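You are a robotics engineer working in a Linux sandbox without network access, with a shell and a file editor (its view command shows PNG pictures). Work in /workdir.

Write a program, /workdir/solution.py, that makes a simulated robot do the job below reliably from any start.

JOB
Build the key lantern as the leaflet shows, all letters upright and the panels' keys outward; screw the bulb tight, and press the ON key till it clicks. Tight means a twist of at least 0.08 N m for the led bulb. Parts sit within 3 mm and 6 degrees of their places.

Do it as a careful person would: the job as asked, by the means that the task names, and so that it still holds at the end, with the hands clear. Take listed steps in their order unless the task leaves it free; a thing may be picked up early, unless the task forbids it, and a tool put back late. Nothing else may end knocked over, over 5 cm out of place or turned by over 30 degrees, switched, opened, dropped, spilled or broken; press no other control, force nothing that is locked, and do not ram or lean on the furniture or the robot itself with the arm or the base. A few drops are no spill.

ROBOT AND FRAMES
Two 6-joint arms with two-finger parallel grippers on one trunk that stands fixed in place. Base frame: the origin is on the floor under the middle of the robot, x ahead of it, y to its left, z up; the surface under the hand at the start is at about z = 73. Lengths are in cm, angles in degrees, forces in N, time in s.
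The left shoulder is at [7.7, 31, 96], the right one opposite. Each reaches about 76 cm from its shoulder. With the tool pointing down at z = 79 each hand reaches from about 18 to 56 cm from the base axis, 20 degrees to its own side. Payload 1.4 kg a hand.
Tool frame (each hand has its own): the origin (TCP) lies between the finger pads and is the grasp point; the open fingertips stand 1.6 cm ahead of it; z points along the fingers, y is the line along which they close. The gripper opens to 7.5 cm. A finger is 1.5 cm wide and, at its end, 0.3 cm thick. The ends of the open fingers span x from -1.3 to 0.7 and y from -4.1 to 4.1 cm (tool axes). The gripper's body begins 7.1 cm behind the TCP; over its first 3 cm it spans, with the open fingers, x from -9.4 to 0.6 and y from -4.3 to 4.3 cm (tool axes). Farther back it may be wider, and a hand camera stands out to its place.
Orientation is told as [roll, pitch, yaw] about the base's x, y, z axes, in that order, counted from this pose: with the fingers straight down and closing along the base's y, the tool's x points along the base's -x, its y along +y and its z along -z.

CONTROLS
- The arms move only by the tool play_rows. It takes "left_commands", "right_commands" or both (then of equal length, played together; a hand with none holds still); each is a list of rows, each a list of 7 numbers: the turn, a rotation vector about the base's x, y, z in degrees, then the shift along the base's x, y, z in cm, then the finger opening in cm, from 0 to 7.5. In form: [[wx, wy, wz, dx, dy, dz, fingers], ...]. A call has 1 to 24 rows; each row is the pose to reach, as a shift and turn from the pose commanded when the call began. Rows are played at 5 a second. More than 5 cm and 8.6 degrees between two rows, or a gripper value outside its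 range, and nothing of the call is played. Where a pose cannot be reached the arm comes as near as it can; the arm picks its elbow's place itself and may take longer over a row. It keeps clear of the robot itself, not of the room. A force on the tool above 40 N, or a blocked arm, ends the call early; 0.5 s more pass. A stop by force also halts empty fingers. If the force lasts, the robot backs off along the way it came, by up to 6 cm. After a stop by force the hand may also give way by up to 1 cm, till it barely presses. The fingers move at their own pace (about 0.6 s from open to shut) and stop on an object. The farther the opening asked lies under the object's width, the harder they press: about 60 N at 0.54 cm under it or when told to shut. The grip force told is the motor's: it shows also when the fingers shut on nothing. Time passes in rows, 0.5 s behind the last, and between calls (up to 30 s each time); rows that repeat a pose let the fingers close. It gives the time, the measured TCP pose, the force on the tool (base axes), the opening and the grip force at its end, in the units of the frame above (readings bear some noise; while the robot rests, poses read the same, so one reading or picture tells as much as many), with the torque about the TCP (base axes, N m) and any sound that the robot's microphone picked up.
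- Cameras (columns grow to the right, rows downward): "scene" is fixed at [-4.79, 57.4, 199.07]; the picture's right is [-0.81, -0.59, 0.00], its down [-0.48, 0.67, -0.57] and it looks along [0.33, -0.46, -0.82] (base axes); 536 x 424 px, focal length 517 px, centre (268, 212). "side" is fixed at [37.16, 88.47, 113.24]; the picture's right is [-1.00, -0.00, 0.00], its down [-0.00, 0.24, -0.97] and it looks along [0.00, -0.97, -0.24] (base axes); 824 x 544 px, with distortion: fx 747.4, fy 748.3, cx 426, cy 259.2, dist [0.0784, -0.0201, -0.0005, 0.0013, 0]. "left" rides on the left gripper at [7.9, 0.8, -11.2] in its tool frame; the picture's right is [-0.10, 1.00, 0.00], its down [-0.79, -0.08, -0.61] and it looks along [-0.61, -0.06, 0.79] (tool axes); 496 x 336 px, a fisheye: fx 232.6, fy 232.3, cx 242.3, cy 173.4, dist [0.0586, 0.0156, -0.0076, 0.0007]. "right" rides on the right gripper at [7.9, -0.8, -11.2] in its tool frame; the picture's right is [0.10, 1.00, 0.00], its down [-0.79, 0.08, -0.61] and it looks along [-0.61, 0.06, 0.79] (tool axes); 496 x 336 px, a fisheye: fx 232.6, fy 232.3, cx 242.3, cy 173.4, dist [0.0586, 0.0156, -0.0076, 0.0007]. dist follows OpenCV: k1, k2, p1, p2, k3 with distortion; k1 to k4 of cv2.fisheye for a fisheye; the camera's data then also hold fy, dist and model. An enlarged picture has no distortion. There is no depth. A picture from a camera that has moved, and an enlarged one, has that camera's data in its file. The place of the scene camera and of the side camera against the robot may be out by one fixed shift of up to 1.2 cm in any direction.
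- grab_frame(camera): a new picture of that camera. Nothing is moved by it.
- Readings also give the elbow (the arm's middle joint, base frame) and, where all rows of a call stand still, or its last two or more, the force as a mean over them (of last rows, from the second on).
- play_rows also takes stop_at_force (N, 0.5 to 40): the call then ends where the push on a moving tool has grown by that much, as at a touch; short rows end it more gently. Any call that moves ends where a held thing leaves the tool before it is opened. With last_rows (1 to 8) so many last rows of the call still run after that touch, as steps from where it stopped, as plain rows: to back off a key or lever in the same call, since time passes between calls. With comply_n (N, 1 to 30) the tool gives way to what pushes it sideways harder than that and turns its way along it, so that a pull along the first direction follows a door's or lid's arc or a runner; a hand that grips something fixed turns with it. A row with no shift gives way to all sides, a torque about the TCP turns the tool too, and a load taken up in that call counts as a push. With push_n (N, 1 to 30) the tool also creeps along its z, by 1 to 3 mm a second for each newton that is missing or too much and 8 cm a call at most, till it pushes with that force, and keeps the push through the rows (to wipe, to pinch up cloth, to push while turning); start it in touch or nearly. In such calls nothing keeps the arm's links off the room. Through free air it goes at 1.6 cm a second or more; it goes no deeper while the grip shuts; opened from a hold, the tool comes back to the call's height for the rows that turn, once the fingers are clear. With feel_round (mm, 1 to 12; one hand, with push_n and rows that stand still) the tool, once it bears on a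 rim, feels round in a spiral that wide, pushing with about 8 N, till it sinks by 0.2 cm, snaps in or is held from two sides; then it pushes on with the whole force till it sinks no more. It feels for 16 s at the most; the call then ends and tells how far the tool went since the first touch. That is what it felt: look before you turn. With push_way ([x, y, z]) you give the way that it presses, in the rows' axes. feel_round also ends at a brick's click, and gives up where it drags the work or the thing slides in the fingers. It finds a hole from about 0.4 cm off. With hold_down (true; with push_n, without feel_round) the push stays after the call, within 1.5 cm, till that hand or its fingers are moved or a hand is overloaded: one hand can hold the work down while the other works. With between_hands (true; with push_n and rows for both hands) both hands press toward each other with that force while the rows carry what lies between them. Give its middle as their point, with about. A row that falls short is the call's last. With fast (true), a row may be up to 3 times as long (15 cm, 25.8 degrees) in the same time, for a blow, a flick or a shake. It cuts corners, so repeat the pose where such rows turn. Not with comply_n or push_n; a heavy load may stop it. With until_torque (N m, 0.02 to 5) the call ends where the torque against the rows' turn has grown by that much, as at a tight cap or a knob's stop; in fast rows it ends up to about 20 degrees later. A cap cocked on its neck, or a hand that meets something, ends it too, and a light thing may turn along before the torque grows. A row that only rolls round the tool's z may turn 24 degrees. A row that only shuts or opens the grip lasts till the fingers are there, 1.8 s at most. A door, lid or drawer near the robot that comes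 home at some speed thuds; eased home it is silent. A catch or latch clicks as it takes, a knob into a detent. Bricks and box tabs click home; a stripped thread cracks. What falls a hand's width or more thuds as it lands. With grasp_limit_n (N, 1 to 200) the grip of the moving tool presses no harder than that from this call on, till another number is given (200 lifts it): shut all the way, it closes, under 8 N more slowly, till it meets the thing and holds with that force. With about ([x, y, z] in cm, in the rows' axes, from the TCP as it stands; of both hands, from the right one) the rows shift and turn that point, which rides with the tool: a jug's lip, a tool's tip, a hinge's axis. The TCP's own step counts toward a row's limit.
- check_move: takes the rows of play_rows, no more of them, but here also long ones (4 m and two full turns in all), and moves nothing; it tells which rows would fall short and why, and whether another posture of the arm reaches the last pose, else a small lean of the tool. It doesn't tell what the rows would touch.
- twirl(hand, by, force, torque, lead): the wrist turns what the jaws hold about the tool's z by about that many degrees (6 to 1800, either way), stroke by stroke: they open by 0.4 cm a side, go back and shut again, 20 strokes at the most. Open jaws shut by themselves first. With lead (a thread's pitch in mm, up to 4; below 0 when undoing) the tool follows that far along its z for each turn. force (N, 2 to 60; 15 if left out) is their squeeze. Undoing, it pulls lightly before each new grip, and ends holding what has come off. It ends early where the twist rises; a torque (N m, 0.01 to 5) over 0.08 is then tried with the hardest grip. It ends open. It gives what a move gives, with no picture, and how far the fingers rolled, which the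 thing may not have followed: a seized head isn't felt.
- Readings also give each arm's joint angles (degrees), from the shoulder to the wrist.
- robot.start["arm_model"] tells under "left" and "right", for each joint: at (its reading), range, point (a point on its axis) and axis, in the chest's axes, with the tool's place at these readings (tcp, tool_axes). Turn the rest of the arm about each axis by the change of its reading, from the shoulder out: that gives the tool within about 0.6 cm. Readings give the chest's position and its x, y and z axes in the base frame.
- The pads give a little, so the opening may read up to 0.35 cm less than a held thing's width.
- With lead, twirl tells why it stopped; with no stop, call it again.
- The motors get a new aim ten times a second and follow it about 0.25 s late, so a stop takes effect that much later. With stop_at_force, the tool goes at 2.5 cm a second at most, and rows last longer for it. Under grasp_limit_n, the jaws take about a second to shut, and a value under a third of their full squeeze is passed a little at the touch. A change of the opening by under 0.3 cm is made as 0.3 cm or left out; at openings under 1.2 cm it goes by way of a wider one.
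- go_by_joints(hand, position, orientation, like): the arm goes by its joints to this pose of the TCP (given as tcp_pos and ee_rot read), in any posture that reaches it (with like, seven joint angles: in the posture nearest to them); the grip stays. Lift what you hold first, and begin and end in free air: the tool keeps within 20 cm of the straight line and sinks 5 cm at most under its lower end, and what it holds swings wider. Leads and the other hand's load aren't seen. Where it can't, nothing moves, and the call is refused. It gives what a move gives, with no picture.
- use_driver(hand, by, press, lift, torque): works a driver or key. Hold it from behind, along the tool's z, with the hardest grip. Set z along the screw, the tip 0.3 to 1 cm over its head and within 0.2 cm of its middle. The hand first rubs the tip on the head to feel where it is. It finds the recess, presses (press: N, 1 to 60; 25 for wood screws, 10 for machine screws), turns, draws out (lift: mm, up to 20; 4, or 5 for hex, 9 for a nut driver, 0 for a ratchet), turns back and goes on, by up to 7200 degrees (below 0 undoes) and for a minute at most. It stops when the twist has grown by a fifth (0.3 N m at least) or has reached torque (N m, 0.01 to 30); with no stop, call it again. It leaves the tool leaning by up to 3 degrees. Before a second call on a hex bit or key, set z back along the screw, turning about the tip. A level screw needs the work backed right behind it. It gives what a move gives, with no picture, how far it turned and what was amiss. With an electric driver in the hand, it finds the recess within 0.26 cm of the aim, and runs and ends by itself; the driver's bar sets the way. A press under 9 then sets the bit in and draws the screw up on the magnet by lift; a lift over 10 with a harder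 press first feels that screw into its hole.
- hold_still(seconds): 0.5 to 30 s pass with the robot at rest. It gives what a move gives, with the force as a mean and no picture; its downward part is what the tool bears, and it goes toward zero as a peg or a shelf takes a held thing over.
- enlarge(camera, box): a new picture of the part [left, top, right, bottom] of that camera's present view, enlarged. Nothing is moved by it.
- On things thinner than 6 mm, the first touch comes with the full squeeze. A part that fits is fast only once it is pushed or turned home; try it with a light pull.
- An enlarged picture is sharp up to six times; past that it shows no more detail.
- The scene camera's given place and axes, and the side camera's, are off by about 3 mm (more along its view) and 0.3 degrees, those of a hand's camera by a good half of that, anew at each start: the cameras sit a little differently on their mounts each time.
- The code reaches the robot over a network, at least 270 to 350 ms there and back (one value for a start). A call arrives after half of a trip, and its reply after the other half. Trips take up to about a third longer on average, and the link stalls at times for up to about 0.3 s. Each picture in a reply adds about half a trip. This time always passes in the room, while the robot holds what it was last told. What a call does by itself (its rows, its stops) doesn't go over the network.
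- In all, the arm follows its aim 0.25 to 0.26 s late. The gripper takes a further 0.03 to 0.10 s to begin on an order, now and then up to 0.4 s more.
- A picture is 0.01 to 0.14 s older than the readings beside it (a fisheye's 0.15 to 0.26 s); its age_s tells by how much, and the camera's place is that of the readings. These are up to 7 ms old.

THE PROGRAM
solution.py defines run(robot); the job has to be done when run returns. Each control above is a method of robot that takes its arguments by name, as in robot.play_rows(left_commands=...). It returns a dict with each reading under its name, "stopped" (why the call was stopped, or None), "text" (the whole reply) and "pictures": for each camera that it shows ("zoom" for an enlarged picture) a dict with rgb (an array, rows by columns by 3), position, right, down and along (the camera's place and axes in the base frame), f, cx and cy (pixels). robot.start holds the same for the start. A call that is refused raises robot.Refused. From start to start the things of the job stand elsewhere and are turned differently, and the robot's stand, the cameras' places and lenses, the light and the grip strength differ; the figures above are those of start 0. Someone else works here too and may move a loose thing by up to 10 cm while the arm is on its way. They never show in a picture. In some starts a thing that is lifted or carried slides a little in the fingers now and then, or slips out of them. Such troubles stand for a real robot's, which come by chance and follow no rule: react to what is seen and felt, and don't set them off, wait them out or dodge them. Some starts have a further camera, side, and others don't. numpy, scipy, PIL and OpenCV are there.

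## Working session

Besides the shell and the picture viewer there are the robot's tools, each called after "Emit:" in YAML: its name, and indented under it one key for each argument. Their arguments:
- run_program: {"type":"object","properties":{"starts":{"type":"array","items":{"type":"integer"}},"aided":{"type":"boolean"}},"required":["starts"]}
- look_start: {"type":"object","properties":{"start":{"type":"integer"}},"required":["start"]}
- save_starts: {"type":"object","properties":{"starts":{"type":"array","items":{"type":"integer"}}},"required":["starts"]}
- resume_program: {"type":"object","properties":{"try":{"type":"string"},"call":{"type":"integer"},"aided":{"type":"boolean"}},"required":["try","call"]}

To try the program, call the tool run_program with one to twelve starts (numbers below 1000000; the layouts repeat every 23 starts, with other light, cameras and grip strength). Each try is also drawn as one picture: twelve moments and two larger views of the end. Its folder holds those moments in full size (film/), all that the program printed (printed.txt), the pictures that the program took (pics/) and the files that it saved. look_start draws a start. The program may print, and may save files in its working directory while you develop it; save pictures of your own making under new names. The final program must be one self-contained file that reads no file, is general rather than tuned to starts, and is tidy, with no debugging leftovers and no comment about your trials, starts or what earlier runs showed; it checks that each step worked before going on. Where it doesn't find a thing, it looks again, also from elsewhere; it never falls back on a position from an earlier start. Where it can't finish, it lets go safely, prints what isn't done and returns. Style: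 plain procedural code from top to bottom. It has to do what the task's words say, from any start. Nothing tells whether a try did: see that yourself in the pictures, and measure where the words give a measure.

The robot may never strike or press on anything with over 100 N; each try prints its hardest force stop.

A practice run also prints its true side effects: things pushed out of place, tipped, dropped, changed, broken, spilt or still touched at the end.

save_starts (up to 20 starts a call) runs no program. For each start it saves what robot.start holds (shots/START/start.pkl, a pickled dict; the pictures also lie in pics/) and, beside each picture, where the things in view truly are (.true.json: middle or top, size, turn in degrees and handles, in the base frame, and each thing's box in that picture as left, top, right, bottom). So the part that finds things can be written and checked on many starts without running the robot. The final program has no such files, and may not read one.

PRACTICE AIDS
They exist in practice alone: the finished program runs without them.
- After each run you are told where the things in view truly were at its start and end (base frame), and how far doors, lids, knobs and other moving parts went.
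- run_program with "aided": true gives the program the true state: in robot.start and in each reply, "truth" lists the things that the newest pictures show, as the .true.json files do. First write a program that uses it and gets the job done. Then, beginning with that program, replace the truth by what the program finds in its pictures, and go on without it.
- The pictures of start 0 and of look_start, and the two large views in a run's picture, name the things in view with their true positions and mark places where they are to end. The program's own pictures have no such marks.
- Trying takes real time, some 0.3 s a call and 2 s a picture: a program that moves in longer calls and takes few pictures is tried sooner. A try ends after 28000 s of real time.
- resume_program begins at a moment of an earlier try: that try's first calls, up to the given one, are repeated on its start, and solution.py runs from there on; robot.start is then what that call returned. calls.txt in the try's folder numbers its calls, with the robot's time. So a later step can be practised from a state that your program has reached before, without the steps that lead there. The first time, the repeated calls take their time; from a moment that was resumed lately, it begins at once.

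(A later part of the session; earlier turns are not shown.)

```bash
sed -n 1545,1890p /tmp/s.py
```

```text
    """Tool poses on a thing. Its points lie at a depth along the fingers, which tilt about their closing line.

    A hand may also come leaning against such a pose, and the thing then turns into line as it is taken.
    """
    poses = products(points, turn(z=spins), turn(y=-np.asarray(tilts)), DOWN, shift(z=-np.asarray(depths)))
    costs = np.resize(8 * (np.asarray(depths) - depths[0]), len(poses))
    balls, own = hand_balls(width + 0.3), scene_of([(shift(), item) for item in (*SHAPES[name]["bounds"], *beside)])
    free = clearance(carry(poses, balls[:, :3]), balls[:, 3], own) > (-1 if name == "bulb" else 0.1)
    return SimpleNamespace(width=width, force=force, poses=poses[free], costs=costs[free], gaps=gaps, leans=np.array(leans))


FLIPS = turn(x=[0, 180])
GRIPS = {
    "plinth": pinches("plinth", 2.6, shift(z=1.55), range(0, 360, 20), (0, 10, 20), (1.1,), (0.9,), 200),
    "keycap": pinches("keycap", 1.75, shift(z=0.7) @ np.r_[QUARTERS, turn(x=(90, -90))], (0,), range(-176, 180, 8), (1.1, 1.35),
                      (0.7, 0.4), 30, products(turn(x=range(-21, 22, 7)), turn(z=range(-28, 29, 7)))),
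    "bulb": pinches("bulb", 3.5, products(turn(z=range(0, 360, 15)), turn(x=(0, -20, 20, -40, 40))), (0,), range(-138, 140, 12),
                    (0.4, 0.9), (0.9, 0.5), 25),
    "tube": pinches("tube", 5.0, products(FLIPS, shift(z=(2.6, 1))), range(0, 360, 15), range(-30, 130, 10), (0,), (1.1, 0.6), 25,
                    turn(z=(0, -12, 12, -22, 22))),
    "post": pinches("post 1", 1.8, shift(z=(9.7, 8.9)), range(0, 360, 90), range(-96, 97, 6), (0.3, 1.0), (0.8,), 50,
                    turn(x=(0, -4, 4, -8, 8))),
    "panel": pinches("panel 1", 0.41, shift((-2, -1, 0, 1, 2), 0, 9.9), (0, 180), range(-10, 66, 5), (0.6,), (0.8,), 50,
                     turn(x=(0, -3, 3, -6, 6, -9, 9)), [(x, 0, 6, 0.9, 0.9, 6.2, 0) for x in (-5, 5)]),
    "frame": pinches("frame", 2.7, products(QUARTERS, shift((-1.5, 0, 1.5), 4.95, 0.7)), (0, 180), range(-14, 50, 7), (1.15, 1.4),
                     (0.8, 0.5), 200),
    "roof": pinches("roof", 1.8, shift(z=2.05), range(0, 360, 15), range(-16, 50, 8), (0.8, 1.1), (0.8,), 50)}
GRIPS["panel"].costs += (3 * np.abs(carry(GRIPS["panel"].poses, [(0, 0, 0.6)])[:, 0, 0])
                         + 0.015 * (tilt_of(GRIPS["panel"].poses @ DOWN) - 30) ** 2)
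GRIPS["post"].costs += 20 * (GRIPS["post"].poses[:, 2, 0] > 0.55)
PRESSES = products(shift(z=0.7), QUARTERS, turn(y=range(-20, 21, 5)), DOWN, shift(z=-1.1))  # upright grips on the keycap


def rescues(*kinds):
    """Grips for a fallen thing, with the fingertips a depth past some points. The top is better left to the other hand.

    The open hand may lean about a point's x axis and stand off to one side. The thing turns into line as it is taken.
    """
    columns = []
    for points, tilts, depths, leans, offsets, openings in kinds:
        poses = products(QUARTERS[::2], turn(y=tilts), DOWN)
        tips = carry(poses, [(0.7, 0, 1.6), (-0.5, 0, 1.6), (-1.3, 0, 0.7)])[..., 2].min(1)
        poses = products(shift(z=-np.asarray(depths)), shift(z=-tips) @ poses)
        shallow = np.repeat(25 * (depths[0] - np.array(depths)), 2 * len(tilts))
        costs = 0.5 * np.abs(leans)[:, None] + 0.25 * tilt_of(poses @ DOWN) + shallow
        tools, openings = products(points, turn(x=leans) @ shift(y=offsets), poses), np.repeat(openings, len(poses))
        costs = np.resize(costs, len(tools)) + 7 * np.maximum(tools[:, 2, 3] - 5.8, 0)
        columns.append((tools, products(points, turn(x=0 * leans), poses), costs, np.resize(openings, len(tools))))
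    return SimpleNamespace(**dict(zip(("tools", "poses", "costs", "openings"), map(np.concatenate, zip(*columns)))))


LEANS = np.array([0, 10, -10, 17, -17, 24, -24, 31, -31])
SCOOPS = np.clip(-LEANS / 7, -3.15, 3.15)  # the lower finger then goes just under a panel's edge, and raises it
POST_SIDES = products(shift(z=np.arange(1.2, 11, 1.45)), QUARTERS, turn(y=90))
PANEL_EDGES = np.concatenate([shift(z=5.5) @ turn(y=side) @ shift(np.linspace(-3.8, 3.8, 9), 0, half)
                              for side, half in ((0, 5.5), (90, 4.55), (180, 5.5), (270, 4.55))])
PANEL_KEYS = products(shift(0, -1.17, 4.59), turn(x=90), QUARTERS[:2], shift((-0.96, 0.96)))  # across all four rows
RESCUES = {"post": rescues((POST_SIDES, range(-45, 46, 15), (0.8, 0.45, 0.15), LEANS, 0, 3.2 + np.abs(LEANS) / 40)),
           "panel": rescues((PANEL_EDGES, range(-50, 51, 10), (0.85,), LEANS, SCOOPS, np.maximum(2 * np.abs(SCOOPS) + 1.2, 2)),
                            (PANEL_KEYS, range(-40, 41, 10), (0.7,), LEANS[:1], 0, 7.5))}

# How high the hand waits over a thing, and lifts it; and from how high the thing is lowered into its place.
RISES = {"plinth": (2.5, 2.5), "keycap": (2.5, 2.5), "bulb": (4, 3), "tube": (6, 8), "post": (5.3, 3.2),
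         "panel": (3.8, 13.2), "frame": (2.5, 2.5), "roof": (2.5, 2.5)}

# Where the parts sit on the plinth.
SEATS = {"keycap": shift(*SWITCH, 0.5)[None], "bulb": products(shift(z=5.8), turn(z=range(0, 360, 20))),
         "tube": products(shift(z=4), turn(z=range(0, 360, 20)), FLIPS), "post": products(QUARTERS, shift(-5, -5)),
         "panel": products(QUARTERS, shift(y=-5)), "frame": products(shift(z=11.2), QUARTERS),
         "roof": products(shift(z=12.4), QUARTERS)}


def stops(name, rest, spins=np.eye(4), drawback=0, angles=()):
    """The poses, some leaning by angles, in which a thing can be let go on a level top to settle into one of its rests."""
    angles, rests, points = np.r_[0, np.repeat(angles, 4)], products(rest, spins), skin(SHAPES[name]["bounds"])
    axes = np.resize(QUARTERS, (len(angles), 4, 4))
    poses, settled = products(axes @ turn(x=angles) @ inverse(axes), rests), np.tile(rests, (len(angles), 1, 1))
    poses[:, 2, 3] += carry(settled, points)[..., 2].min(1) - carry(poses, points)[..., 2].min(1)
    return SimpleNamespace(poses=poses, settled=settled, costs=np.repeat(0.5 * angles, len(rests)), drawback=drawback)


STOPS = {"keycap": [stops("keycap", RESTS["keycap"][0][rest], QUARTERS, drawback, (20, 32))
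                    for rest, drawback in ((0, 0), (1, 90), (3, 180))],
         "tube": [stops("tube", RESTS["tube"][0][rest], products(FLIPS, HEADINGS), 10 * rest, (18,)) for rest in (0, 3)],
         "bulb": [stops("bulb", RESTS["bulb"][0][0], HEADINGS)], "panel": [stops("panel 1", shift())],
         **{name: [stops(name, RESTS[name][0][0])] for name in ("frame", "roof")}}


def efforts(hand, tools, rise, opening=None, scene=None, along=False):
    """How hard it is for an arm to have its tool at each pose and a rise above it, or behind it along the fingers."""
    costs = np.full(tools.shape[:-2], np.inf)
    likely = tools[..., 2, 2] < 0.4 if along else (tools[..., 2, 2] < -0.05) & (np.abs(tools[..., 2, 1]) < 0.56)
    tools = tools[likely]
    (low, margin), (high, other) = reach(hand, tools), reach(hand, backed(tools, rise, along))
    margin = np.minimum(margin, other)
    found = np.where(margin > 2, 50 * np.exp(-np.abs(margin) / 7) + 0.15 * tilt_of(tools @ DOWN), np.inf)
    for joints in (low, high) if scene else ():
        possible = np.isfinite(found)
        if possible.any():
            centres, radii = arm_balls(hand, joints[possible], opening)
            room = clearance(centres, radii * 1.12, scene, 1.5)
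            found[possible] += np.where(room > 0.05, 25 * np.exp(-np.abs(room) / 0.4), np.inf)
    costs[likely] = found + 20 * np.abs(tools[:, 2, 1]) * (not along)
    return costs


def takings(name, hand, scene):
    """For each grip, the least cost of taking a thing where it is, and the tool's pose on it and opening for that."""
    grips, rise, costs, ways = GRIPS[kind(name)], RISES[kind(name)][0], [], []
    for lean, gap in itertools.product(grips.leans, grips.gaps):
        angle = norm(turn_of(lean))
        opening = min(grips.width + 2 * gap + 1.3 * np.sin(np.radians(angle)), 7.5)
        effort = efforts(hand, where(name) @ grips.poses @ lean, rise, opening, scene)
        costs.append(effort + 6 * angle ** 0.6 + 2 * max(abs(yaw_of(lean)) - 15, 0) + 30 * (grips.gaps[0] - gap))
        ways.append((lean, opening))
    leans, openings = (np.array(column)[np.argmin(costs, 0)] for column in zip(*ways))
    return np.min(costs, 0) + grips.costs, grips.poses @ leans, openings


def settings(name, hand, poses, held, rise, scene=None):
    """The costs of letting go of a thing at each pose, held by each grip."""
    grips = GRIPS[kind(name)]
    return efforts(hand, poses[:, None] @ held, rise, grips.width + 2 * grips.gaps[-1], scene)


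def regrips(name, hand, goals, scene):
    """The costs of changing a panel's grip and then setting it at each goal, by the side of the hand and the new grip."""
    grips = GRIPS["panel"]
    costs = 12 + grips.costs + settings(name, hand, goals, grips.poses, RISES["panel"][1], scene)
    return np.array([np.where(side * grips.poses[:, 1, 1] > 0, costs, np.inf) for side in (-1, 1)])


def finishings(name, hand, goals, held, scene=None):
    """The costs of bringing a thing into each goal, held by each grip."""
    costs = settings(name, hand, goals, held, RISES[kind(name)][1], scene)
    if name in PANELS:
        costs = np.minimum(costs, regrips(name, hand, goals, scene).min(-1)[1 * (held[:, 1, 1] > 0)].T)
    return costs


def on_table(points, inset):
    """Whether points lie among the places where things have stood, so that the table is sure to be there."""
    corners = [carry(where(name), skin(SHAPES[name]["bounds"][:1])) for name in SUPPORTS]
    corners += [[middle_of(name) for name in things()], world.notes.get("table", np.zeros((0, 3)))]
    outline = ConvexHull(np.concatenate(corners)[:, :2])
    world.notes["table"] = np.concatenate(corners)[outline.vertices]
    return (points[..., :2] @ outline.equations[:, :2].T + outline.equations[:, 2] < -inset).all(-1)


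def free_places(name, poses, gap):
    """Sets resting poses down on what is under them, and tells which are level there and clear of all else."""
    points = carry(poses, skin(SHAPES[name]["bounds"]))
    heights = ground(points + unit(points - points.mean(1, keepdims=True)) * 0.8, name)
    points[..., 2] += heights.max(1, keepdims=True)
    others = scene_of([(where(other), bounds) for other in things() if other != name for bounds in SHAPES[other]["bounds"][other in SUPPORTS[1:]:]])
    free = (clearance(points, 0.0, others) > gap) & (np.ptp(heights, axis=1) == 0) & on_table(points.mean(1), min(size_of(name), 5))
    return shift(z=heights.max(1)) @ poses, free


def leavings(ways, held):
    """The cost of each way to let go of a thing, held by each grip, as far as a level top alone decides."""
    tools, balls = ways.poses[:, None] @ held, LINK_BALLS[3]
    clear = (tools[..., 2, :3] @ balls[:, :3].T + tools[..., 2, 3:] > 1.25 * balls[:, 3]).all(-1)
    level = (tools[..., 2, 2] < 0) & (np.abs(tools[..., 2, 1]) < 0.56)
    costs = ways.drawback + ways.costs[:, None] + 0.3 * tilt_of(tools @ DOWN) + 100 * np.abs(tools[..., 2, 1])
    return np.where(clear & level, costs, np.inf)


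def stopovers(name, ways, hand, held, count=20000):
    """Free poses in which a hand with some grips can let go of a thing, those it then settles into, costs and drawbacks."""
    places = shift(*random.uniform((26, -55), (62, 45), (3000, 2)).T) @ turn(z=random.uniform(0, 360, 3000))
    places = places[free_places(name, places @ ways.settled[0], 1.5)[1], :2, 3]
    places = shift(*(np.resize(places, (count, 2)) + random.normal(size=(count, 2))).T) @ turn(z=random.uniform(0, 360, count))
    costs = leavings(ways, held)
    pairs = np.argsort(costs, None)[:max(np.isfinite(costs).sum(), 1)]
    way, grip = np.unravel_index(random.choice(pairs, count), costs.shape)
    effort = efforts(hand, shift(z=TABLE) @ places @ ways.poses[way] @ held[grip], 3)
    some = np.argsort(effort + ways.costs[way] + random.uniform(0, 60, count))[:1500]
    settled, free = free_places(name, places[some] @ ways.settled[way[some]], 1.5)
    settled, way = settled[free][:250], way[some][free][:250]
    return settled @ inverse(ways.settled[way]) @ ways.poses[way], settled, ways.costs[way], np.full(len(way), ways.drawback)


def prospects(name, held):
    """For each grip, the cost of the best way to let go of a thing."""
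    return np.min([leavings(ways, held).min(0) for ways in STOPS[kind(name)]], 0)


def detours(name, goals, scene, starts):
    """Stopovers for a thing, and for each start (a hand, grips and their costs) the costs of going to a goal by them."""
    grips, (above, rise) = GRIPS[kind(name)], RISES[kind(name)]
    found = [stopovers(name, ways, hand, held) for ways in STOPS[kind(name)] for hand, held, _ in starts if len(held)]
    poses, settled, leaning, drawbacks = map(np.concatenate, zip(*found))
    entries = [settings(name, hand, poses, held, above, scene) + costs + leaning[:, None] for hand, held, costs in starts]
    some = np.argsort(np.concatenate(entries, 1).min(1, initial=np.inf) + drawbacks + random.uniform(0, 60, len(poses)))[:200]
    poses, settled, held = poses[some], settled[some], grips.poses[random.permutation(len(grips.poses))[:300]]
    take = np.array([settings(name, hand, settled, held, above, scene) for hand in HANDS])
    finish = np.array([settings(name, hand, goals, held, rise, scene).min(0) for hand in HANDS])
    onward = (take + np.minimum(finish, 110 + prospects(name, held))[:, None]).min((0, 2))
    onward += 25 + 0.4 * np.sort(np.minimum(take, 100))[..., :25].mean((0, 2))
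    return poses, settled, [entry[some] + onward[:, None] for entry in entries]


def taking(hand, tool, held, opening, askew=False, along=False):
    """A plan: the tool's pose on a thing before and after the fingers shut, and whether it comes along the fingers.

    A thing that is taken askew needs another grip before it goes into its seat.
    """
    return SimpleNamespace(hand=hand, tool=tool, held=held, opening=opening, askew=askew, along=along)


def failures(tools):
    """A cost for tool poses like those that have just been tried in vain."""
    return sum(20 * (norm((tools - tried)[..., :3, :3], axis=(-2, -1)) < 0.4) for tried in world.notes["tried"])


def plan_rescue(name, goals):
    """How to take a post or panel that lies anyhow, if may be with the hand that is to pass it to the finishing one.

    Where it lies close by other things, a finger may brush past them.
    """
    grips, (frames, sizes) = RESCUES[kind(name)], obstacles(None, [name])
    tools = where(name) @ grips.tools
    raising = tools[:, 2, 3] > (where(name) @ grips.poses)[:, 2, 3] - 0.4
    onward = [min(finishings(name, OTHER[hand], goals, GRIPS[kind(name)].poses, (frames, sizes)).min(), 60) / 4 for hand in HANDS]
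    drawing = [efforts(hand, shift(z=1) @ tools, 5, along=True) / 2 for hand in HANDS]
    for brush in (0, 0.25, 0.5):
        costs, scene = np.full((2, len(tools)), np.inf), (frames, sizes - (brush, brush, 0, 0))
        for (side, hand), opening in itertools.product(enumerate(HANDS), np.unique(grips.openings)):
            some = raising & (grips.openings == opening)
            costs[side, some] = efforts(hand, shift(z=0.2) @ tools[some], 4, opening, scene, True) + onward[side]
        costs += drawing + grips.costs + failures(tools)
        side, best = np.unravel_index(costs.argmin(), costs.shape)
        if np.isfinite(costs.min()):
            return taking(HANDS[side], grips.tools[best], grips.poses[best], grips.openings[best], True, True)
    raise Trouble(f"no hand can get at the {name}")


def plan_pick(name, goals, direct=True):
    """How to take a thing so as to bring it to a goal most easily, maybe by stopovers."""
    scene, held = obstacles(None, [name]), GRIPS[kind(name)].poses
    costs, tools, openings = map(np.array, zip(*[takings(name, hand, scene) for hand in HANDS]))
    costs += failures(where(name) @ tools)
    totals = np.full(costs.shape, np.inf)
    for side, hand in enumerate(HANDS * direct):
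        some = np.argsort(costs[side] + finishings(name, hand, goals, held).min(0))[:200]
        totals[side, some] = costs[side, some] + finishings(name, hand, goals, held[some], scene).min(0)
    if totals.min() > 70 and np.isfinite(costs).any() and name in LOOSE:
        ranks = costs + np.minimum(prospects(name, held), 500) + random.uniform(0, 60, costs.shape)
        able = [np.argsort(row)[:min(np.isfinite(row).sum(), 50)] for row in ranks]
        starts = [(hand, held[able[side]], costs[side, able[side]]) for side, hand in enumerate(HANDS)]
        for side, table in enumerate(detours(name, goals, scene, starts)[2]):
            totals[side, able[side]] = np.minimum(totals[side, able[side]], table.min(0, initial=np.inf))
    if name in RACKED and (world.parents[name] is None or np.isinf(totals.min())):
        return plan_rescue(name, goals)
    if np.isinf(totals.min()):
        raise Trouble(f"no way to bring the {name} to its place")
    side, best = np.unravel_index(totals.argmin(), totals.shape)
    leaning = norm(turn_of(inverse(held[best]) @ tools[side, best])) > 12 or 12 < tilt_of(where(name)) % 90 < 78
    return taking(HANDS[side], tools[side, best], held[best], openings[side, best], name == "keycap" and leaning)


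def meeting(hand, name, tools, costs, opening):
    """Where a hand should hold a thing in the air for the other to come to one of some poses on it, and to which."""
    other, scene, held = OTHER[hand], obstacles(None, [name]), inverse(world.poses[name])
    width = min(world.arms[hand].width + 2.2, 7.5)
    back = np.array([(0, 0, 0), (0, 0, -2), (0, 0, -4.5)])
    balls, others = hand_balls(width), hand_balls(opening)
    spaces = norm(carry(held @ shift(*back.T), balls[:, :3]).reshape(-1, 1, 3) - carry(tools, others[:, :3])[:, None], axis=-1)
    spaces = (spaces - np.tile(balls[:, 3], len(back))[:, None] - others[:, 3]).min((1, 2))
    costs = costs + np.where(spaces > 1, 60 * np.exp(-np.abs(spaces) / 1.5), np.inf)
    some = np.argsort(costs)[:200]
    poses = shift(*random.uniform((28, -18, 90), (48, 18, 106), (8000, 3)).T) @ turn(*Rotation.random(8000, random).as_rotvec(True).T)
    poses = poses @ shift(z=-5.5)
    first = efforts(hand, poses @ held, 5, along=True)
    first[clearance(carry(poses, skin(SHAPES[name]["bounds"])), 0.0, scene) < 3.5] = np.inf
    poses = poses[np.argsort(first + random.uniform(0, 15, len(first)))[:300]]
    totals = efforts(hand, poses @ held, 5, width, scene, True)[:, None] + efforts(other, poses[:, None] @ tools[some], 5, along=True)
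    rows, columns = np.unravel_index(np.argsort(totals + costs[some], None)[:400], totals.shape)
    poses, some = poses[rows], some[columns]
    totals = efforts(hand, poses @ held, 5, width, scene, True) + efforts(other, poses @ tools[some], 5, opening, scene, True) + costs[some]
    (giving, sizes), (getting, radii) = (arm_balls(each, reach(each, poses @ grip)[0], 3) for each, grip in ((hand, held), (other, tools[some])))
    apart = norm(giving[:, sizes > 2, None] - getting[:, None, radii > 2], axis=-1) - sizes[sizes > 2, None] - radii[radii > 2]
    totals += np.where(apart.min((1, 2)) > 3, 0, np.inf)
    if np.isinf(totals.min()):
        raise Trouble(f"the hands cannot meet at the {name}")
    return poses[totals.argmin()] @ held, some[totals.argmin()]


def least_pairing(costs, allowed):
    """The pairing of parts (rows) with seats (columns) that costs least, for each table of costs."""
    orders = np.array([order for order in itertools.permutations(range(4)) if allowed[range(4), order].all()])
    totals = np.minimum(costs, 300)[..., range(4), orders].sum(-1)
    return orders[totals.argmin(-1)], totals.min(-1)


def seats_allowed(names):
    """Any post fits any corner. Cream panels go on the switch's side and the back, and red ones on the sides."""
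    return np.array([[names is POSTS or (name in world.notes["red"]) == bool(seat % 2) for seat in range(4)] for name in names])


def direct_costs(names, plinths, scene=None):
    """The cost of bringing each of some like parts to each seat in one move, by pose of the plinth."""
    seats, held = SEATS[kind(names[0])], GRIPS[kind(names[0])].poses
    seats, least = seats[::len(seats) // 5 + 1], np.inf
    for hand in HANDS:
        starts = np.array([takings(name, hand, obstacles(None, [name]))[0] for name in names])
        able = random.permutation(np.flatnonzero(starts.min(0) < 70))[:400 if len(plinths) == 1 else 40 * len(names) + 20]
        ends = finishings(names[0], hand, products(plinths, seats), held[able], scene)
        ends = ends.reshape(len(plinths), 1, len(seats), -1)
        least = np.minimum(least, (starts[:, None, able] + ends).min(-1, initial=np.inf))
    return least


def building_costs(plinths, scene):
    """How hard the rest of the job is with the plinth at each pose."""
    total = least_pairing(direct_costs(POSTS, plinths), seats_allowed(POSTS))[1]
    total = total + least_pairing(direct_costs(PANELS, plinths, scene), seats_allowed(PANELS))[1]
    for name in ("keycap", "tube", "frame", "roof"):
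        upright = GRIPS[name].poses[tilt_of(GRIPS[name].poses @ DOWN) < 42]
        upright = upright[random.permutation(len(upright))[:80]]
        ends = np.min([settings(name, hand, plinths @ SEATS[name][0], upright, RISES[name][1]).min(1) for hand in HANDS], 0)
        total = total + np.minimum(np.minimum(direct_costs([name], plinths).min((1, 2)), ends + 30), 300)
    turning = [np.sort(efforts(hand, plinths[:, None] @ SEATS["bulb"] @ DOWN, 3))[:, 4:9].mean(1) for hand in HANDS]
    pressing = [efforts(hand, plinths[:, None] @ SEATS["keycap"] @ PRESSES, 2.5).min(1) for hand in HANDS]
    return total + np.minimum(np.min(turning, 0), 300) + np.minimum(np.min(pressing, 0), 300)


def building_site():
    """Where the plinth should stand for the arms to reach every seat."""
    now, scene = where("plinth"), obstacles(None, ["plinth"])
    loose = scene_of([(where(name), bounds) for name in things() if name not in STANDING for bounds in SHAPES[name]["bounds"]])
    starts = {hand: takings("plinth", hand, scene)[0] for hand in HANDS}
    best, spread = now, np.array([8, 9, 200])
    for count, racks in ((260, None), (50, obstacles(None, ["plinth", *LOOSE, *POSTS]))):
        x, y, yaw = random.normal(size=(20 * count, 3)).T * spread[:, None]
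        poses = shift(best[0, 3] + x, best[1, 3] + y) @ turn(z=yaw_of(best) + yaw) @ RESTS["plinth"][0][0]
        poses, free = free_places("plinth", poses, 1.0)
        poses = np.r_[[now, best], poses[free & (poses[:, 2, 3] < now[2, 3] + 0.5)][:count]]
        moving = np.min([(starts[hand] + settings("plinth", hand, poses, GRIPS["plinth"].poses, 2.5)).min(1) for hand in HANDS], 0)
        crowding = 25 * np.exp(-clearance(carry(poses, skin(SHAPES["plinth"]["bounds"][:1])), 0.0, loose, 8.0) / 2)
        costs = building_costs(poses, racks) + crowding + (moving + 15) * (norm(poses - now, axis=(1, 2)) > 0)
        best, spread = poses[costs.argmin()], np.array([1.5, 1.5, 8])
    return best
```

```bash
sed -n 1890,2320p /tmp/s.py
```

```text
# ---------------------------------------------------------------- taking and putting

# For each part: the height over its seat at which it first meets something, the height under which it is
# surely guided, and the force that pushes it home.
FITS = {"keycap": (0.5, 0.25, 2), "bulb": (0.5, 0.3, 2), "tube": (0.8, 0.4, 5), "post": (2.0, 1.55, 6),
        "panel": (12.35, 10.8, 3), "frame": (1.15, 0.6, 6), "roof": (0.7, 0.35, 3)}
THREAD, PITCH = 0.9, 0.3  # how far the bulb screws down, and how far in one turn


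def glance(hand, name):
    """Measures a thing that stands still, and those round it, from where the hand is. Returns the quality."""
    view = photograph(hand, middle_of(name), size_of(name) + 3)
    review(view, name)
    quality = refit(view, name, 0.4, 0.05)
    if name == "keycap":
        read_letters(view)
    return quality


def gripping(hand, name):
    """Whether the fingers stand as far apart as a thing is wide. A panel may also be held across all its keys."""
    widths = [GRIPS[kind(name)].width] + [7.3] * (name in PANELS)
    return any(max(width - 0.5, 0.2) < world.arms[hand].width < width + 0.3 for width in widths)


def check_hold(hand, name):
    """Measures how a thing sits in the fingers, where it may slide. Tells whether it and the plinth were made out."""
    if not gripping(hand, name):
        raise Trouble(f"the {name} is not in the fingers")
    view = photograph(hand, (middle_of(name) + where(name)[:3, 3]) / 2, size_of(name) + 5)
    utmost = (0.4, 15, 0.5) if kind(name) in ("keycap", "post", "panel") else 15  # the pads keep flat sides in line
    quality = refit(view, name, (0.2, 0.8, 0.3), (0.08, 0.01, 0.08), where(hand), utmost)
    return "plinth" in review(view) and quality > 0.45


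def foot_of(name):
    """Points round the lowest part of a thing."""
    points = carry(where(name), skin(np.array(SHAPES[name]["bounds"]) + (0, 0, 0, 0.1, 0.1, 0.1, 0)))
    return points[points[:, 2] < points[:, 2].min() + 1.5]


def foot_doubt(name):
    """How unsure the place of a thing's foot over the plinth is, and the level direction in which it is surest."""
    moves = (adjoint(shift(*-foot_of(name).mean(0))) @ (sensitivity(name) - sensitivity("plinth")))[3:5]
    doubts, ways = np.linalg.eigh(moves @ world.covariance @ moves.T)
    return np.sqrt(doubts[1]), np.r_[ways[:, 0], 0]


def second_look(hand, name):
    """Measures with the other hand's camera how a thing hangs over the plinth. Tells whether the plinth is in its place."""
    other, found = OTHER[hand], True
    angle, length = (8, 0.1) if name == "bulb" else ((1, 5, 2), (0.4, 0.05, 0.4))
    loosen(name, angle, length, where(hand))
    check_hold(hand, name)
    for look in range(3):
        doubt, way = foot_doubt(name)
        if look and doubt < 0.1 or not found:
            break
        target = (middle_of(name) + foot_of(name).mean(0)) / 2
        try:
            go_and_view(other, target, 19 + size_of(name), np.outer((1, -1), way) + (0, 0, 0.7), foot_of(name))
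        except Trouble:
            break
        view = photograph(other, target, 7 + size_of(name))
        found, before = "plinth" in review(view), snapshot()
        swings = where(hand) @ shift(z=0.5) @ turn(y=range(-45, 46, 15)) @ shift(z=-0.5) @ world.poses[name]
        quality, evidence = match(view, [name])
        near = snapshot() if quality > 0.5 else before
        restore(before)
        result = recognise(view, name, swings, angle, length, hand)
        if result[0] < 0.55 or result[1] < 1.1 * evidence + 1.5:
            restore(near)
    park(other)
    return found


def tool_for(name, pose):
    """The tool's pose that has a held thing at a pose."""
    return pose @ inverse(world.poses[name])


def go_to(hand, tool, opening=None):
    joints, margin = reach(hand, tool)
    if margin < 0:
        raise Trouble(f"the {hand} arm cannot reach")
    if not children(OTHER[hand]):
        park(OTHER[hand])
    travel(hand, joints, opening)


def close_on(name, plan, force):
    """Closes the fingers on a thing, which turns into line with them."""
    hand = plan.hand
    fingers(hand, 0, force)
    off = inverse(where(name) @ plan.tool) @ where(hand)
    if not gripping(hand, name):
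        fingers(hand, plan.opening)
        lift(hand, RISES[kind(name)][0], plan.along)
        raise Trouble(f"the fingers missed the {name}")
    if world.parents[name] not in HANDS:
        world.notes["origin"] = world.parents[name], world.poses[name]
    world.notes.update(askew=plan.askew, tried=[])
    held = plan.held @ shift(off[0, 3], 0, off[2, 3]) @ turn(y=turn_of(off)[1])
    assume(name, hand, inverse(held), (0.7, 2, 1.5), (0.15, 0.05, 0.15), where(hand))


def grip(name, plan, force):
    """Comes to a thing as planned and grips it."""
    hand, above = plan.hand, RISES[kind(name)][0]
    world.notes["tried"].append(where(name) @ plan.tool)
    go_to(hand, backed(where(name) @ plan.tool, above, plan.along), plan.opening)
    look_round(hand, name)
    for height in (0.6 * above, 0):
        before, shown = where(name), in_sight(hand, carry(where(name), skin(SHAPES[name]["bounds"])), skip=[name]).mean() > 0.4
        if glance(hand, name) < 0.5 and shown or name != "bulb" and norm(turn_of(inverse(before) @ where(name))[:2 + (name != "tube")]) > 8:
            raise Trouble(f"the {name} is not as it was")
        settle(hand, backed(where(name) @ plan.tool, height, plan.along))
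    if norm((where(name) @ plan.tool - where(hand))[:3, 3]) > 0.9:
        lift(hand, above, plan.along)
        raise Trouble(f"the {hand} hand does not get to the {name}")
    close_on(name, plan, force)


def take(name, plan):
    """Grips a thing as planned and lifts it, out of its seat if it is in one."""
    above, rise = RISES[kind(name)]
    if world.parents[name] == "plinth":
        above = max(above, rise - misfit(name, SEATS[kind(name)][0])[2, 3])
    grip(name, plan, GRIPS[kind(name)].force)
    lift(plan.hand, above + 2 * plan.along)
    check_hold(plan.hand, name)


def let_go(hand, name, parent, pose, angle, length):
    """Opens the fingers and lifts the hand off a thing, which settles into about a pose on a parent."""
    grips = GRIPS[kind(name)]
    fingers(hand, max(grips.width, world.arms[hand].width) + 2 * grips.gaps[-1])
    assume(name, parent, pose, angle, length)
    lift(hand, RISES[kind(name)][0])


def lower(hand, name, pose):
    """Brings a held thing down until it stands at a pose."""
    go_to(hand, tool_for(name, shift(z=RISES[kind(name)][0]) @ pose))
    look_round(hand, name)
    check_hold(hand, name)
    settle(hand, tool_for(name, shift(z=0.7) @ pose))
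    straight(hand, tool_for(name, shift(z=-0.15) @ pose), 0.3)


def put_down(hand, name, pose, settled, parent=None):
    """Sets a held thing down and looks how it has come to rest."""
    lower(hand, name, where(parent) @ pose)
    let_go(hand, name, parent, settled, (0.1, 0.1, 2) if name == "plinth" else 4, (0.3, 0.3, 0.05))
    examine(name)


def regrip(hand, name, held):
    """Stands a panel on the table, lets the loosened fingers turn to another grip while they steady it, and lifts it."""
    poses, turning = stopovers(name, STOPS["panel"][0], hand, held[None])[0], between(inverse(world.poses[name]), held, np.linspace(0, 1, 4))
    costs = settings(name, hand, poses, turning, RISES["panel"][0], obstacles(None, [name])).sum(1)
    if not np.isfinite(costs).any():
        raise Trouble(f"no place to change the grip on the {name}")
    pose = poses[costs.argmin()]
    lower(hand, name, pose)
    fingers(hand, 1.3)
    assume(name, None, shift(*where(name)[:2, 3], pose[2, 3]) @ turn(z=yaw_of(where(name))), 1, 0.2)
    straight(hand, where(name) @ held)
    close_on(name, taking(hand, held, held, 2), GRIPS["panel"].force)
    lift(hand, RISES["panel"][0])
    check_hold(hand, name)


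def show(hand, name):
    """Holds a post or panel before the other hand's camera, until it is clear which way round it is."""
    other, sides = OTHER[hand], [(0, -1, 0)] if name in PANELS else square(1.4, 0)
    for _ in range(4):
        tools = camera_tools(other, (0, 0, 5.5), 24, np.array(sides), 0.25, 300)
        eyes = (tools @ world.poses[CAMERAS[other]])[:, :3, 3]
        blocked = unit(eyes - (0, 0, 5.5)) @ inverse(world.poses[name])[:3, 2] < -0.3
        tool, best = meeting(hand, name, tools, np.where(blocked, np.inf, 0), 7.5)
        go_to(hand, tool)
        go_to(other, where(name) @ tools[best], 7.5)
        view, saved = photograph(other, middle_of(name), size_of(name) + 3), snapshot()
        quality, _, lead = recognise(view, name, where(name) @ LIKENESSES[kind(name)], 4, 0.4, hand)
        if quality < 0.55:
            restore(saved)
        elif lead > 4:
            return
    raise Trouble(f"cannot make out how the {name} is held")


def hand_over(hand, name, goals):
    """Passes a post or panel to the other hand, in a grip that takes it to a goal, or else in one to pass it back."""
    other, grips, spares = OTHER[hand], GRIPS[kind(name)], RESCUES[kind(name)]
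    if world.arms[hand].width < 7:  # a panel that is held across its keys has been seen from the front
        show(hand, name)
    straight_on = np.flatnonzero((norm(spares.tools - spares.poses, axis=(1, 2)) < 0.01) & (spares.openings < 7))
    held, opening = np.r_[grips.poses, spares.poses[straight_on]], grips.width + 2.2
    costs = grips.costs + finishings(name, other, goals, grips.poses, obstacles(None, [name])).min(0)
    tool, best = meeting(hand, name, held, np.r_[costs, 120 + spares.costs[straight_on]], opening)
    go_to(hand, tool)
    check_hold(hand, name)
    grip(name, taking(other, held[best], held[best], opening, best >= len(costs), True), grips.force)
    fingers(hand, world.arms[hand].width + 2.2)
    lift(hand, 4.5, True)
    park(hand)
    check_hold(other, name)


def misfit(name, seat):
    """A thing's pose against a seat, in the plinth's axes about the seat."""
    centre = shift(*seat[:3, 3])
    return inverse(where("plinth") @ centre) @ where(name) @ inverse(seat) @ centre


def offsets(name, seat):
    """How far the lowest points of a thing lie from their places in a seat, in the plinth's axes."""
    points = skin(SHAPES[name]["bounds"])
    points = points[carry(seat, points)[:, 2] < carry(seat, points)[:, 2].min() + 0.1]
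    return carry(inverse(where("plinth")) @ where(name), points) - carry(seat, points)


def seat_of(name, seats):
    """The seat that a thing sits in, if any."""
    for seat in seats if known(name) and world.parents[name] == "plinth" else ():
        off, angles = offsets(name, seat), turn_of(misfit(name, seat))
        if name in ("bulb", "tube"):
            off, angles = misfit(name, seat)[None, :3, 3], tilt_of(misfit(name, seat))
            off[:, 2] -= np.clip(off[:, 2], -THREAD * (name == "bulb"), 0)
        if norm(off.mean(0)[:2]) < 0.45 and np.abs(off[:, 2]).max() < 0.33 and norm(angles) < 5 + 10 * (name == "bulb"):
            return seat
    return None


def bear(hand, name, seat, heights, down, aside=(0, 0)):
    """Leads a held thing through heights over its seat, while it pushes down and aside. Returns the height it has."""
    poses = where("plinth") @ shift(z=heights) @ seat
    path, margin = reach(hand, tool_for(name, poses))
    if margin.min() < 0:
        raise Trouble(f"the {hand} arm cannot reach")
    forces = np.c_[np.broadcast_to(aside, (len(path), 2)), -np.broadcast_to(down, len(path))] @ where("plinth")[:3, :3].T
    pushes = [give(hand, path[-1], force, poses[-1][:3, 3]) for force in forces]
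    play(hand, aims_for(hand, path) + bearing(hand, path[-1]) + pushes)
    if not gripping(hand, name):
        raise Trouble(f"the {name} is not in the fingers")
    return offsets(name, seat)[:, 2].max()


def enter(hand, name, seat, stray):
    """Brings a held thing from above into the mouth of its seat, aiming a little astray. Tells whether it got in."""
    first, guided, _ = FITS[kind(name)]
    aim = shift(*random.normal(size=2) * stray) @ seat
    for height in (0.8, 0.5):
        if not check_hold(hand, name) and not stray:
            return False
        settle(hand, tool_for(name, where("plinth") @ shift(z=first + height) @ aim), 0.12)
    heights = np.r_[np.linspace(first + 0.35, guided - 0.2, 5 + int(4 * (first - guided))), np.full(3, guided - 0.2)]
    height = bear(hand, name, aim, heights, np.r_[np.zeros(len(heights) - 4), 0.3, 0.7, 1, 1])
    for tries in range(3):
        renew_slack(hand, np.full(6, 6))
        check_hold(hand, name)
        off = offsets(name, seat)
        if height < guided - 0.2 or off[:, 2].max() < guided:
            return norm(off[:, :2], axis=1).max() < 0.8
        if tries == 2 or height > guided + 1.1 or name == "bulb":
            return False
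        nudges = np.outer((0.4, 0.7, 1, 1.3, 1.6, 1.8, 1, 0, 0), -unit(off.mean(0)[:2]))
        height = bear(hand, name, seat, np.full(len(nudges), guided - 0.2), 1.0, nudges)


def sink(hand, name, seat):
    """Pushes a held thing down its seat, rocking it where it sticks. Tells whether it got home."""
    force, height, sticking = FITS[kind(name)][2], offsets(name, seat)[:, 2].max(), 0
    while sticking < 3:
        goal, turns = max(height - 2.8, 0), np.linspace(0, 4 * np.pi, 17)
        if sticking:
            height = bear(hand, name, seat, np.full(17, goal), force, 1.2 * np.sin(turns / 4)[:, None] * np.c_[np.cos(turns), np.sin(turns)])
        else:
            heights = np.r_[np.linspace(height, goal, 2 + int(1.5 * height - 1.5 * goal)), np.full(4 * (goal == 0), goal)]
            height = bear(hand, name, seat, heights, np.where(heights > 0, 0.7, force))
        if goal == 0 and height < 0.3:
            relax(hand)
            return height > -0.55
        sticking = sticking + 1 if height > goal + 1 or goal == 0 else 0
    return False


def insert(hand, name, seat):
    """Lowers a held thing into a seat, pushes it home and lets go."""
    go_to(hand, tool_for(name, where("plinth") @ shift(z=RISES[kind(name)][1]) @ seat))
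    lowest = None
    for attempt in range(6):
        if (attempt % 2 or attempt == 0 and name in PANELS or name == "bulb") and not second_look(hand, name):
            if lowest is not None:  # the thing has caught in its seat, and the plinth hangs on it
                straight(hand, lowest, 0.5)
                let_go(hand, name, "plinth", seat, 0.7, 0.08)
            raise Trouble("the plinth is not as it was")
        try:
            if enter(hand, name, seat, 0.03 * attempt) and sink(hand, name, seat):
                return let_go(hand, name, "plinth", seat, 0.7, 0.08)
        finally:
            if name in children(hand) and gripping(hand, name):
                height = offsets(name, seat)[:, 2].min()
                lowest = where(hand) if height < FITS[kind(name)][1] + 0.1 else None
                lift(hand, max(RISES[kind(name)][1] - height, 0))
    raise Trouble(f"the {name} does not go into its place")


def deliver(hand, name, seats, direct):
    """Takes a held thing into the easiest of some seats, or on the way there to a stopover or the other hand."""
    held, goals, scene = inverse(world.poses[name])[None], where("plinth") @ seats, obstacles(None, [name])
    costs = finishings(name, hand, goals, held, scene)[:, 0] + (0 if direct and not world.notes["askew"] else np.inf)
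    if name in RACKED and np.isinf(costs.min()):
        return hand_over(hand, name, goals)
    for _ in range((costs.min() > 60 and name in LOOSE) * (1 + 3 * np.isinf(costs.min()))):
        poses, settled, (totals,) = detours(name, goals, scene, [(hand, held, 0)])
        if totals.min(initial=np.inf) < costs.min():
            return put_down(hand, name, poses[totals.argmin()], settled[totals.argmin()])
    if not np.isfinite(costs.min()):
        raise Trouble(f"the {hand} hand finds no place for the {name}")
    if name in PANELS:
        changes = regrips(name, hand, goals, scene)[int(held[0, 1, 1] > 0), costs.argmin()]
        if np.isclose(changes.min(), costs.min()):
            regrip(hand, name, GRIPS["panel"].poses[changes.argmin()])
    insert(hand, name, seats[costs.argmin()])


def move(name, seats, direct=True):
    """Moves a thing once: into a seat, or to a stopover on the way there. Returns the hand that did it."""
    if world.parents[name] not in HANDS:
        take(name, plan_pick(name, where("plinth") @ seats, direct))
    hand = world.parents[name]
    deliver(hand, name, seats, direct)
    return hand


def put_back(hand, name):
    """Sets a held thing down where it was taken."""
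    parent, pose = world.notes["origin"]
    put_down(hand, name, pose, pose, parent)


# ---------------------------------------------------------------- the snap and the screw

def press_key():
    """Grips the ON key from above where the arm is stiffest, and presses it harder and harder until it clicks."""
    tools, scene, options = where("keycap") @ PRESSES, obstacles(None, ["keycap"]), []
    for hand in HANDS:
        for held, joints, cost in zip(PRESSES, reach(hand, tools)[0], efforts(hand, tools, 2.5, 3.15, scene)):
            sag = give(hand, joints, np.array([0, 0, 1]), middle_of("keycap"))
            options.append((cost + 5 * sag ** 2 @ STIFFNESS, taking(hand, held, held, 3.15)))
    plan = min(options, key=lambda option: option[0])[1]
    grip("keycap", plan, 200)
    world.notes["heard"] = ""
    turns, seat = np.linspace(0, 4 * np.pi, 13), inverse(where("plinth")) @ where("keycap")
    for force in (12, 18, 23, 27, 0, 15, 22, 28):
        bear(plan.hand, "keycap", seat, np.zeros(13), np.r_[np.linspace(max(force - 6, 0), force, 4), np.full(9, force)],
             1.5 * np.sin(turns / 4)[:, None] * np.c_[np.cos(turns), np.sin(turns)])
        clicked = "snap" in world.notes["heard"] or "click" in world.notes["heard"]
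        if clicked:
            break
    relax(plan.hand)
    let_go(plan.hand, "keycap", "plinth", seat @ shift(z=-0.05), 0.7, 0.1)
    glance(plan.hand, "keycap")
    if not clicked:
        raise Trouble("the ON key has not clicked")


def turning_tools(height, angles):
    """Upright grips on the bulb, turned clockwise by some angles and down its thread."""
    return where("plinth") @ SEATS["bulb"][0] @ shift(z=height - PITCH * (angles - angles[0]) / 360) @ turn(z=-angles) @ DOWN @ shift(z=-0.3)


def longest_stroke():
    """The hand that can turn the bulb farthest in one go, and the angles of that stroke."""
    angles, scene, strokes = np.arange(0, 720, 8), obstacles(None, ["bulb"]), []
    for hand in HANDS:
        tools = np.concatenate([turning_tools(-THREAD, angles[[index]]) for index in range(len(angles))])
        easy = efforts(hand, tools, 4, 5.2, scene) < 25
        strokes += [(hand, angles[first:first + np.argmin(np.r_[easy[first:first + 24], False])]) for first in range(45)]
    hand, angles = max(strokes, key=lambda stroke: len(stroke[1]))
    if len(angles) < 6:
        raise Trouble("no hand can turn the bulb")
    return hand, angles


def twist(hand, height, angles):
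    """Turns the gripped bulb. Returns the torque at the end, or infinity where a torque stopped the turn."""
    path = reach(hand, turning_tools(height, angles))[0]
    aims = aims_for(hand, np.r_[path[1:], path[-1:], path[-1:]]) + give(hand, path[-1], np.array([0, 0, -2]), where(hand)[:3, 3])
    return np.inf if play(hand, aims, until_torque=0.25) else world.notes["reply"][f"{hand}_torque"][2]


def screw_bulb():
    """Screws the bulb down stroke by stroke, until it is low and resists a further turn."""
    hand, angles = longest_stroke()
    go_to(hand, turning_tools(3.5, angles)[0], 5.2)
    heights = []
    for _ in range(2500 // (angles[-1] - angles[0])):
        loosen("plinth", (0, 0, 1), (0.1, 0.1, 0))
        loosen("bulb", 0.2, (0.03, 0.03, 0.15))
        if glance(hand, "bulb") < 0.5 or seat_of("bulb", SEATS["bulb"]) is None:
            raise Trouble("the bulb is not in its socket")
        heights.append(misfit("bulb", SEATS["bulb"][0])[2, 3])
        if len(heights) * (angles[-1] - angles[0]) > 900 and heights[-1] > -0.15:
            break
        settle(hand, turning_tools(heights[-1], angles)[0])
        fingers(hand, 0, 16)
        if not gripping(hand, "bulb"):
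            break
        torque = twist(hand, heights[-1], angles[:-1])
        got = np.interp(yaw_of(turning_tools(0, angles)[0] @ inverse(where(hand))) % 360, (0, 300, 360), (0, 300, 0)) + angles[0]
        further = twist(hand, heights[-1] - PITCH * (got - angles[0]) / 360, got + np.array([0, 4, 8, 10])) if torque > 0.12 else 0
        fingers(hand, 5.2)
        back = angles[angles <= got][::-1]
        drive(hand, reach(hand, shift(z=0.3) @ np.concatenate([turning_tools(heights[-1], back[[index]]) for index in range(len(back))]))[0])
        if further > 0.17 and heights[-1] - PITCH * (got - angles[0]) / 360 < 0.3 - THREAD:
            lift(hand, 4)
            return
    fingers(hand, 5.2)
    lift(hand, 4)
    raise Trouble("the bulb is not tight")


# ---------------------------------------------------------------- the job

FASTENINGS = {"keycap": press_key, "bulb": screw_bulb}
```

```bash
cd /workdir; awk 'length>128 {print FILENAME":"FNR": "$0}' src/*.py | grep -v "report(" ; cat dev/sub.py
```

```text
src/50_motion.py:68:             points.append(circle(radius + a, level, x, y, 8) if radius else around(oblong(2 * a, 2 * b, level, x, y), 1 + int(max(a, b))))
src/50_motion.py:200:     poses = shift(*pose[:3, 3]) @ heading @ shift(-back, 0, up) @ turn(y=-pitch) @ inverse(heading) @ shift(*-pose[:3, 3]) @ pose
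src/50_motion.py:215:         shares = np.concatenate([(wanted[part] - room_for(hand, path[part], scene, width, load)) / (2 + wanted[part].clip(0) / 3)
src/50_motion.py:224:         way = np.array([start] + [corner for corner in way[1:-1] if (corner != start).any() and (corner != goal).any()] + [goal])
src/50_motion.py:233:         way[corner], margin = reach(hand, tool_at(hand, way[corner]) @ shift(*random.normal(size=3) * step) @ turn(*random.normal(size=3) * 2 * step))
src/60_vision.py:156:         x, y = np.moveaxis((at.astype(np.float32) + (trials.astype(np.float32) @ moves).reshape(len(trials), -1, 2)).astype(np.int32), -1, 0)
src/60_vision.py:220:     return any(kind(other) == kind(name) and norm(middle_of(other) - middle_of(name)) < 1.3 for other in things() if other != name)
src/70_finding.py:77:     return sum(weight * sampled(view, maps[colour], carry(poses, points)).mean(1) for colour, weight, points in SHAPES[name]["spots"])
src/70_finding.py:318:     go_and_view(hand, middle, 19 + size_of(name), towards, points + unit(points - middle) * 0.5 + (0, 0, 0.5), [name] + children(name))
src/80_planning.py:23:     "tube": pinches("tube", 5.0, products(FLIPS, shift(z=(2.6, 1))), range(0, 360, 15), range(-30, 130, 10), (0,), (1.1, 0.6), 25,
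src/80_planning.py:29:     "frame": pinches("frame", 2.7, products(QUARTERS, shift((-1.5, 0, 1.5), 4.95, 0.7)), (0, 180), range(-14, 50, 7), (1.15, 1.4),
src/80_planning.py:159:     others = scene_of([(where(other), bounds) for other in things() if other != name for bounds in SHAPES[other]["bounds"][other in SUPPORTS[1:]:]])
src/80_planning.py:160:     free = (clearance(points, 0.0, others) > gap) & (np.ptp(heights, axis=1) == 0) & on_table(points.mean(1), min(size_of(name), 5))
src/80_planning.py:229:     onward = [min(finishings(name, OTHER[hand], goals, GRIPS[kind(name)].poses, (frames, sizes)).min(), 60) / 4 for hand in HANDS]
src/80_planning.py:279:     poses = shift(*random.uniform((28, -18, 90), (48, 18, 106), (8000, 3)).T) @ turn(*Rotation.random(8000, random).as_rotvec(True).T)
src/80_planning.py:284:     totals = efforts(hand, poses @ held, 5, width, scene, True)[:, None] + efforts(other, poses[:, None] @ tools[some], 5, along=True)
src/80_planning.py:287:     totals = efforts(hand, poses @ held, 5, width, scene, True) + efforts(other, poses @ tools[some], 5, opening, scene, True) + costs[some]
src/80_planning.py:288:     (giving, sizes), (getting, radii) = (arm_balls(each, reach(each, poses @ grip)[0], 3) for each, grip in ((hand, held), (other, tools[some])))
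src/80_planning.py:347:         moving = np.min([(starts[hand] + settings("plinth", hand, poses, GRIPS["plinth"].poses, 2.5)).min(1) for hand in HANDS], 0)
src/90_skills.py:120:         if glance(hand, name) < 0.5 and shown or name != "bulb" and norm(turn_of(inverse(before) @ where(name))[:2 + (name != "tube")]) > 8:
src/90_skills.py:165:     poses, turning = stopovers(name, STOPS["panel"][0], hand, held[None])[0], between(inverse(world.poses[name]), held, np.linspace(0, 1, 4))
src/90_skills.py:294:             height = bear(hand, name, seat, np.full(17, goal), force, 1.2 * np.sin(turns / 4)[:, None] * np.c_[np.cos(turns), np.sin(turns)])
src/90_skills.py:394:     return where("plinth") @ SEATS["bulb"][0] @ shift(z=height - PITCH * (angles - angles[0]) / 360) @ turn(z=-angles) @ DOWN @ shift(z=-0.3)
src/90_skills.py:413:     aims = aims_for(hand, np.r_[path[1:], path[-1:], path[-1:]]) + give(hand, path[-1], np.array([0, 0, -2]), where(hand)[:3, 3])
src/90_skills.py:435:         got = np.interp(yaw_of(turning_tools(0, angles)[0] @ inverse(where(hand))) % 360, (0, 300, 360), (0, 300, 0)) + angles[0]
src/90_skills.py:436:         further = twist(hand, heights[-1] - PITCH * (got - angles[0]) / 360, got + np.array([0, 4, 8, 10])) if torque > 0.12 else 0
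src/90_skills.py:440:         drive(hand, reach(hand, shift(z=0.3) @ np.concatenate([turning_tools(heights[-1], back[[index]]) for index in range(len(back))]))[0])
def sub(f,a,b,n=1):
    import glob
    f=glob.glob('/workdir/src/'+f+'*')[0] if f[0].isdigit() else f
    s=open(f).read(); assert a in s,(f,a); open(f,'w').write(s.replace(a,b) if n==0 else s.replace(a,b,n))
def put(f,name,text):
    """replaces a top-level function (text '' deletes it)"""
    import glob,re
    f=glob.glob('/workdir/src/'+f+'*')[0]; s=open(f).read(); i=s.index('def '+name+'('); m=re.search(r'\n\n\n(?=\S)',s[i:]); j=i+m.end() if m else len(s)
    open(f,'w').write((s[:i]+(text.strip('\n')+'\n\n\n' if text else '')+s[j:]).rstrip('\n')+'\n')
```

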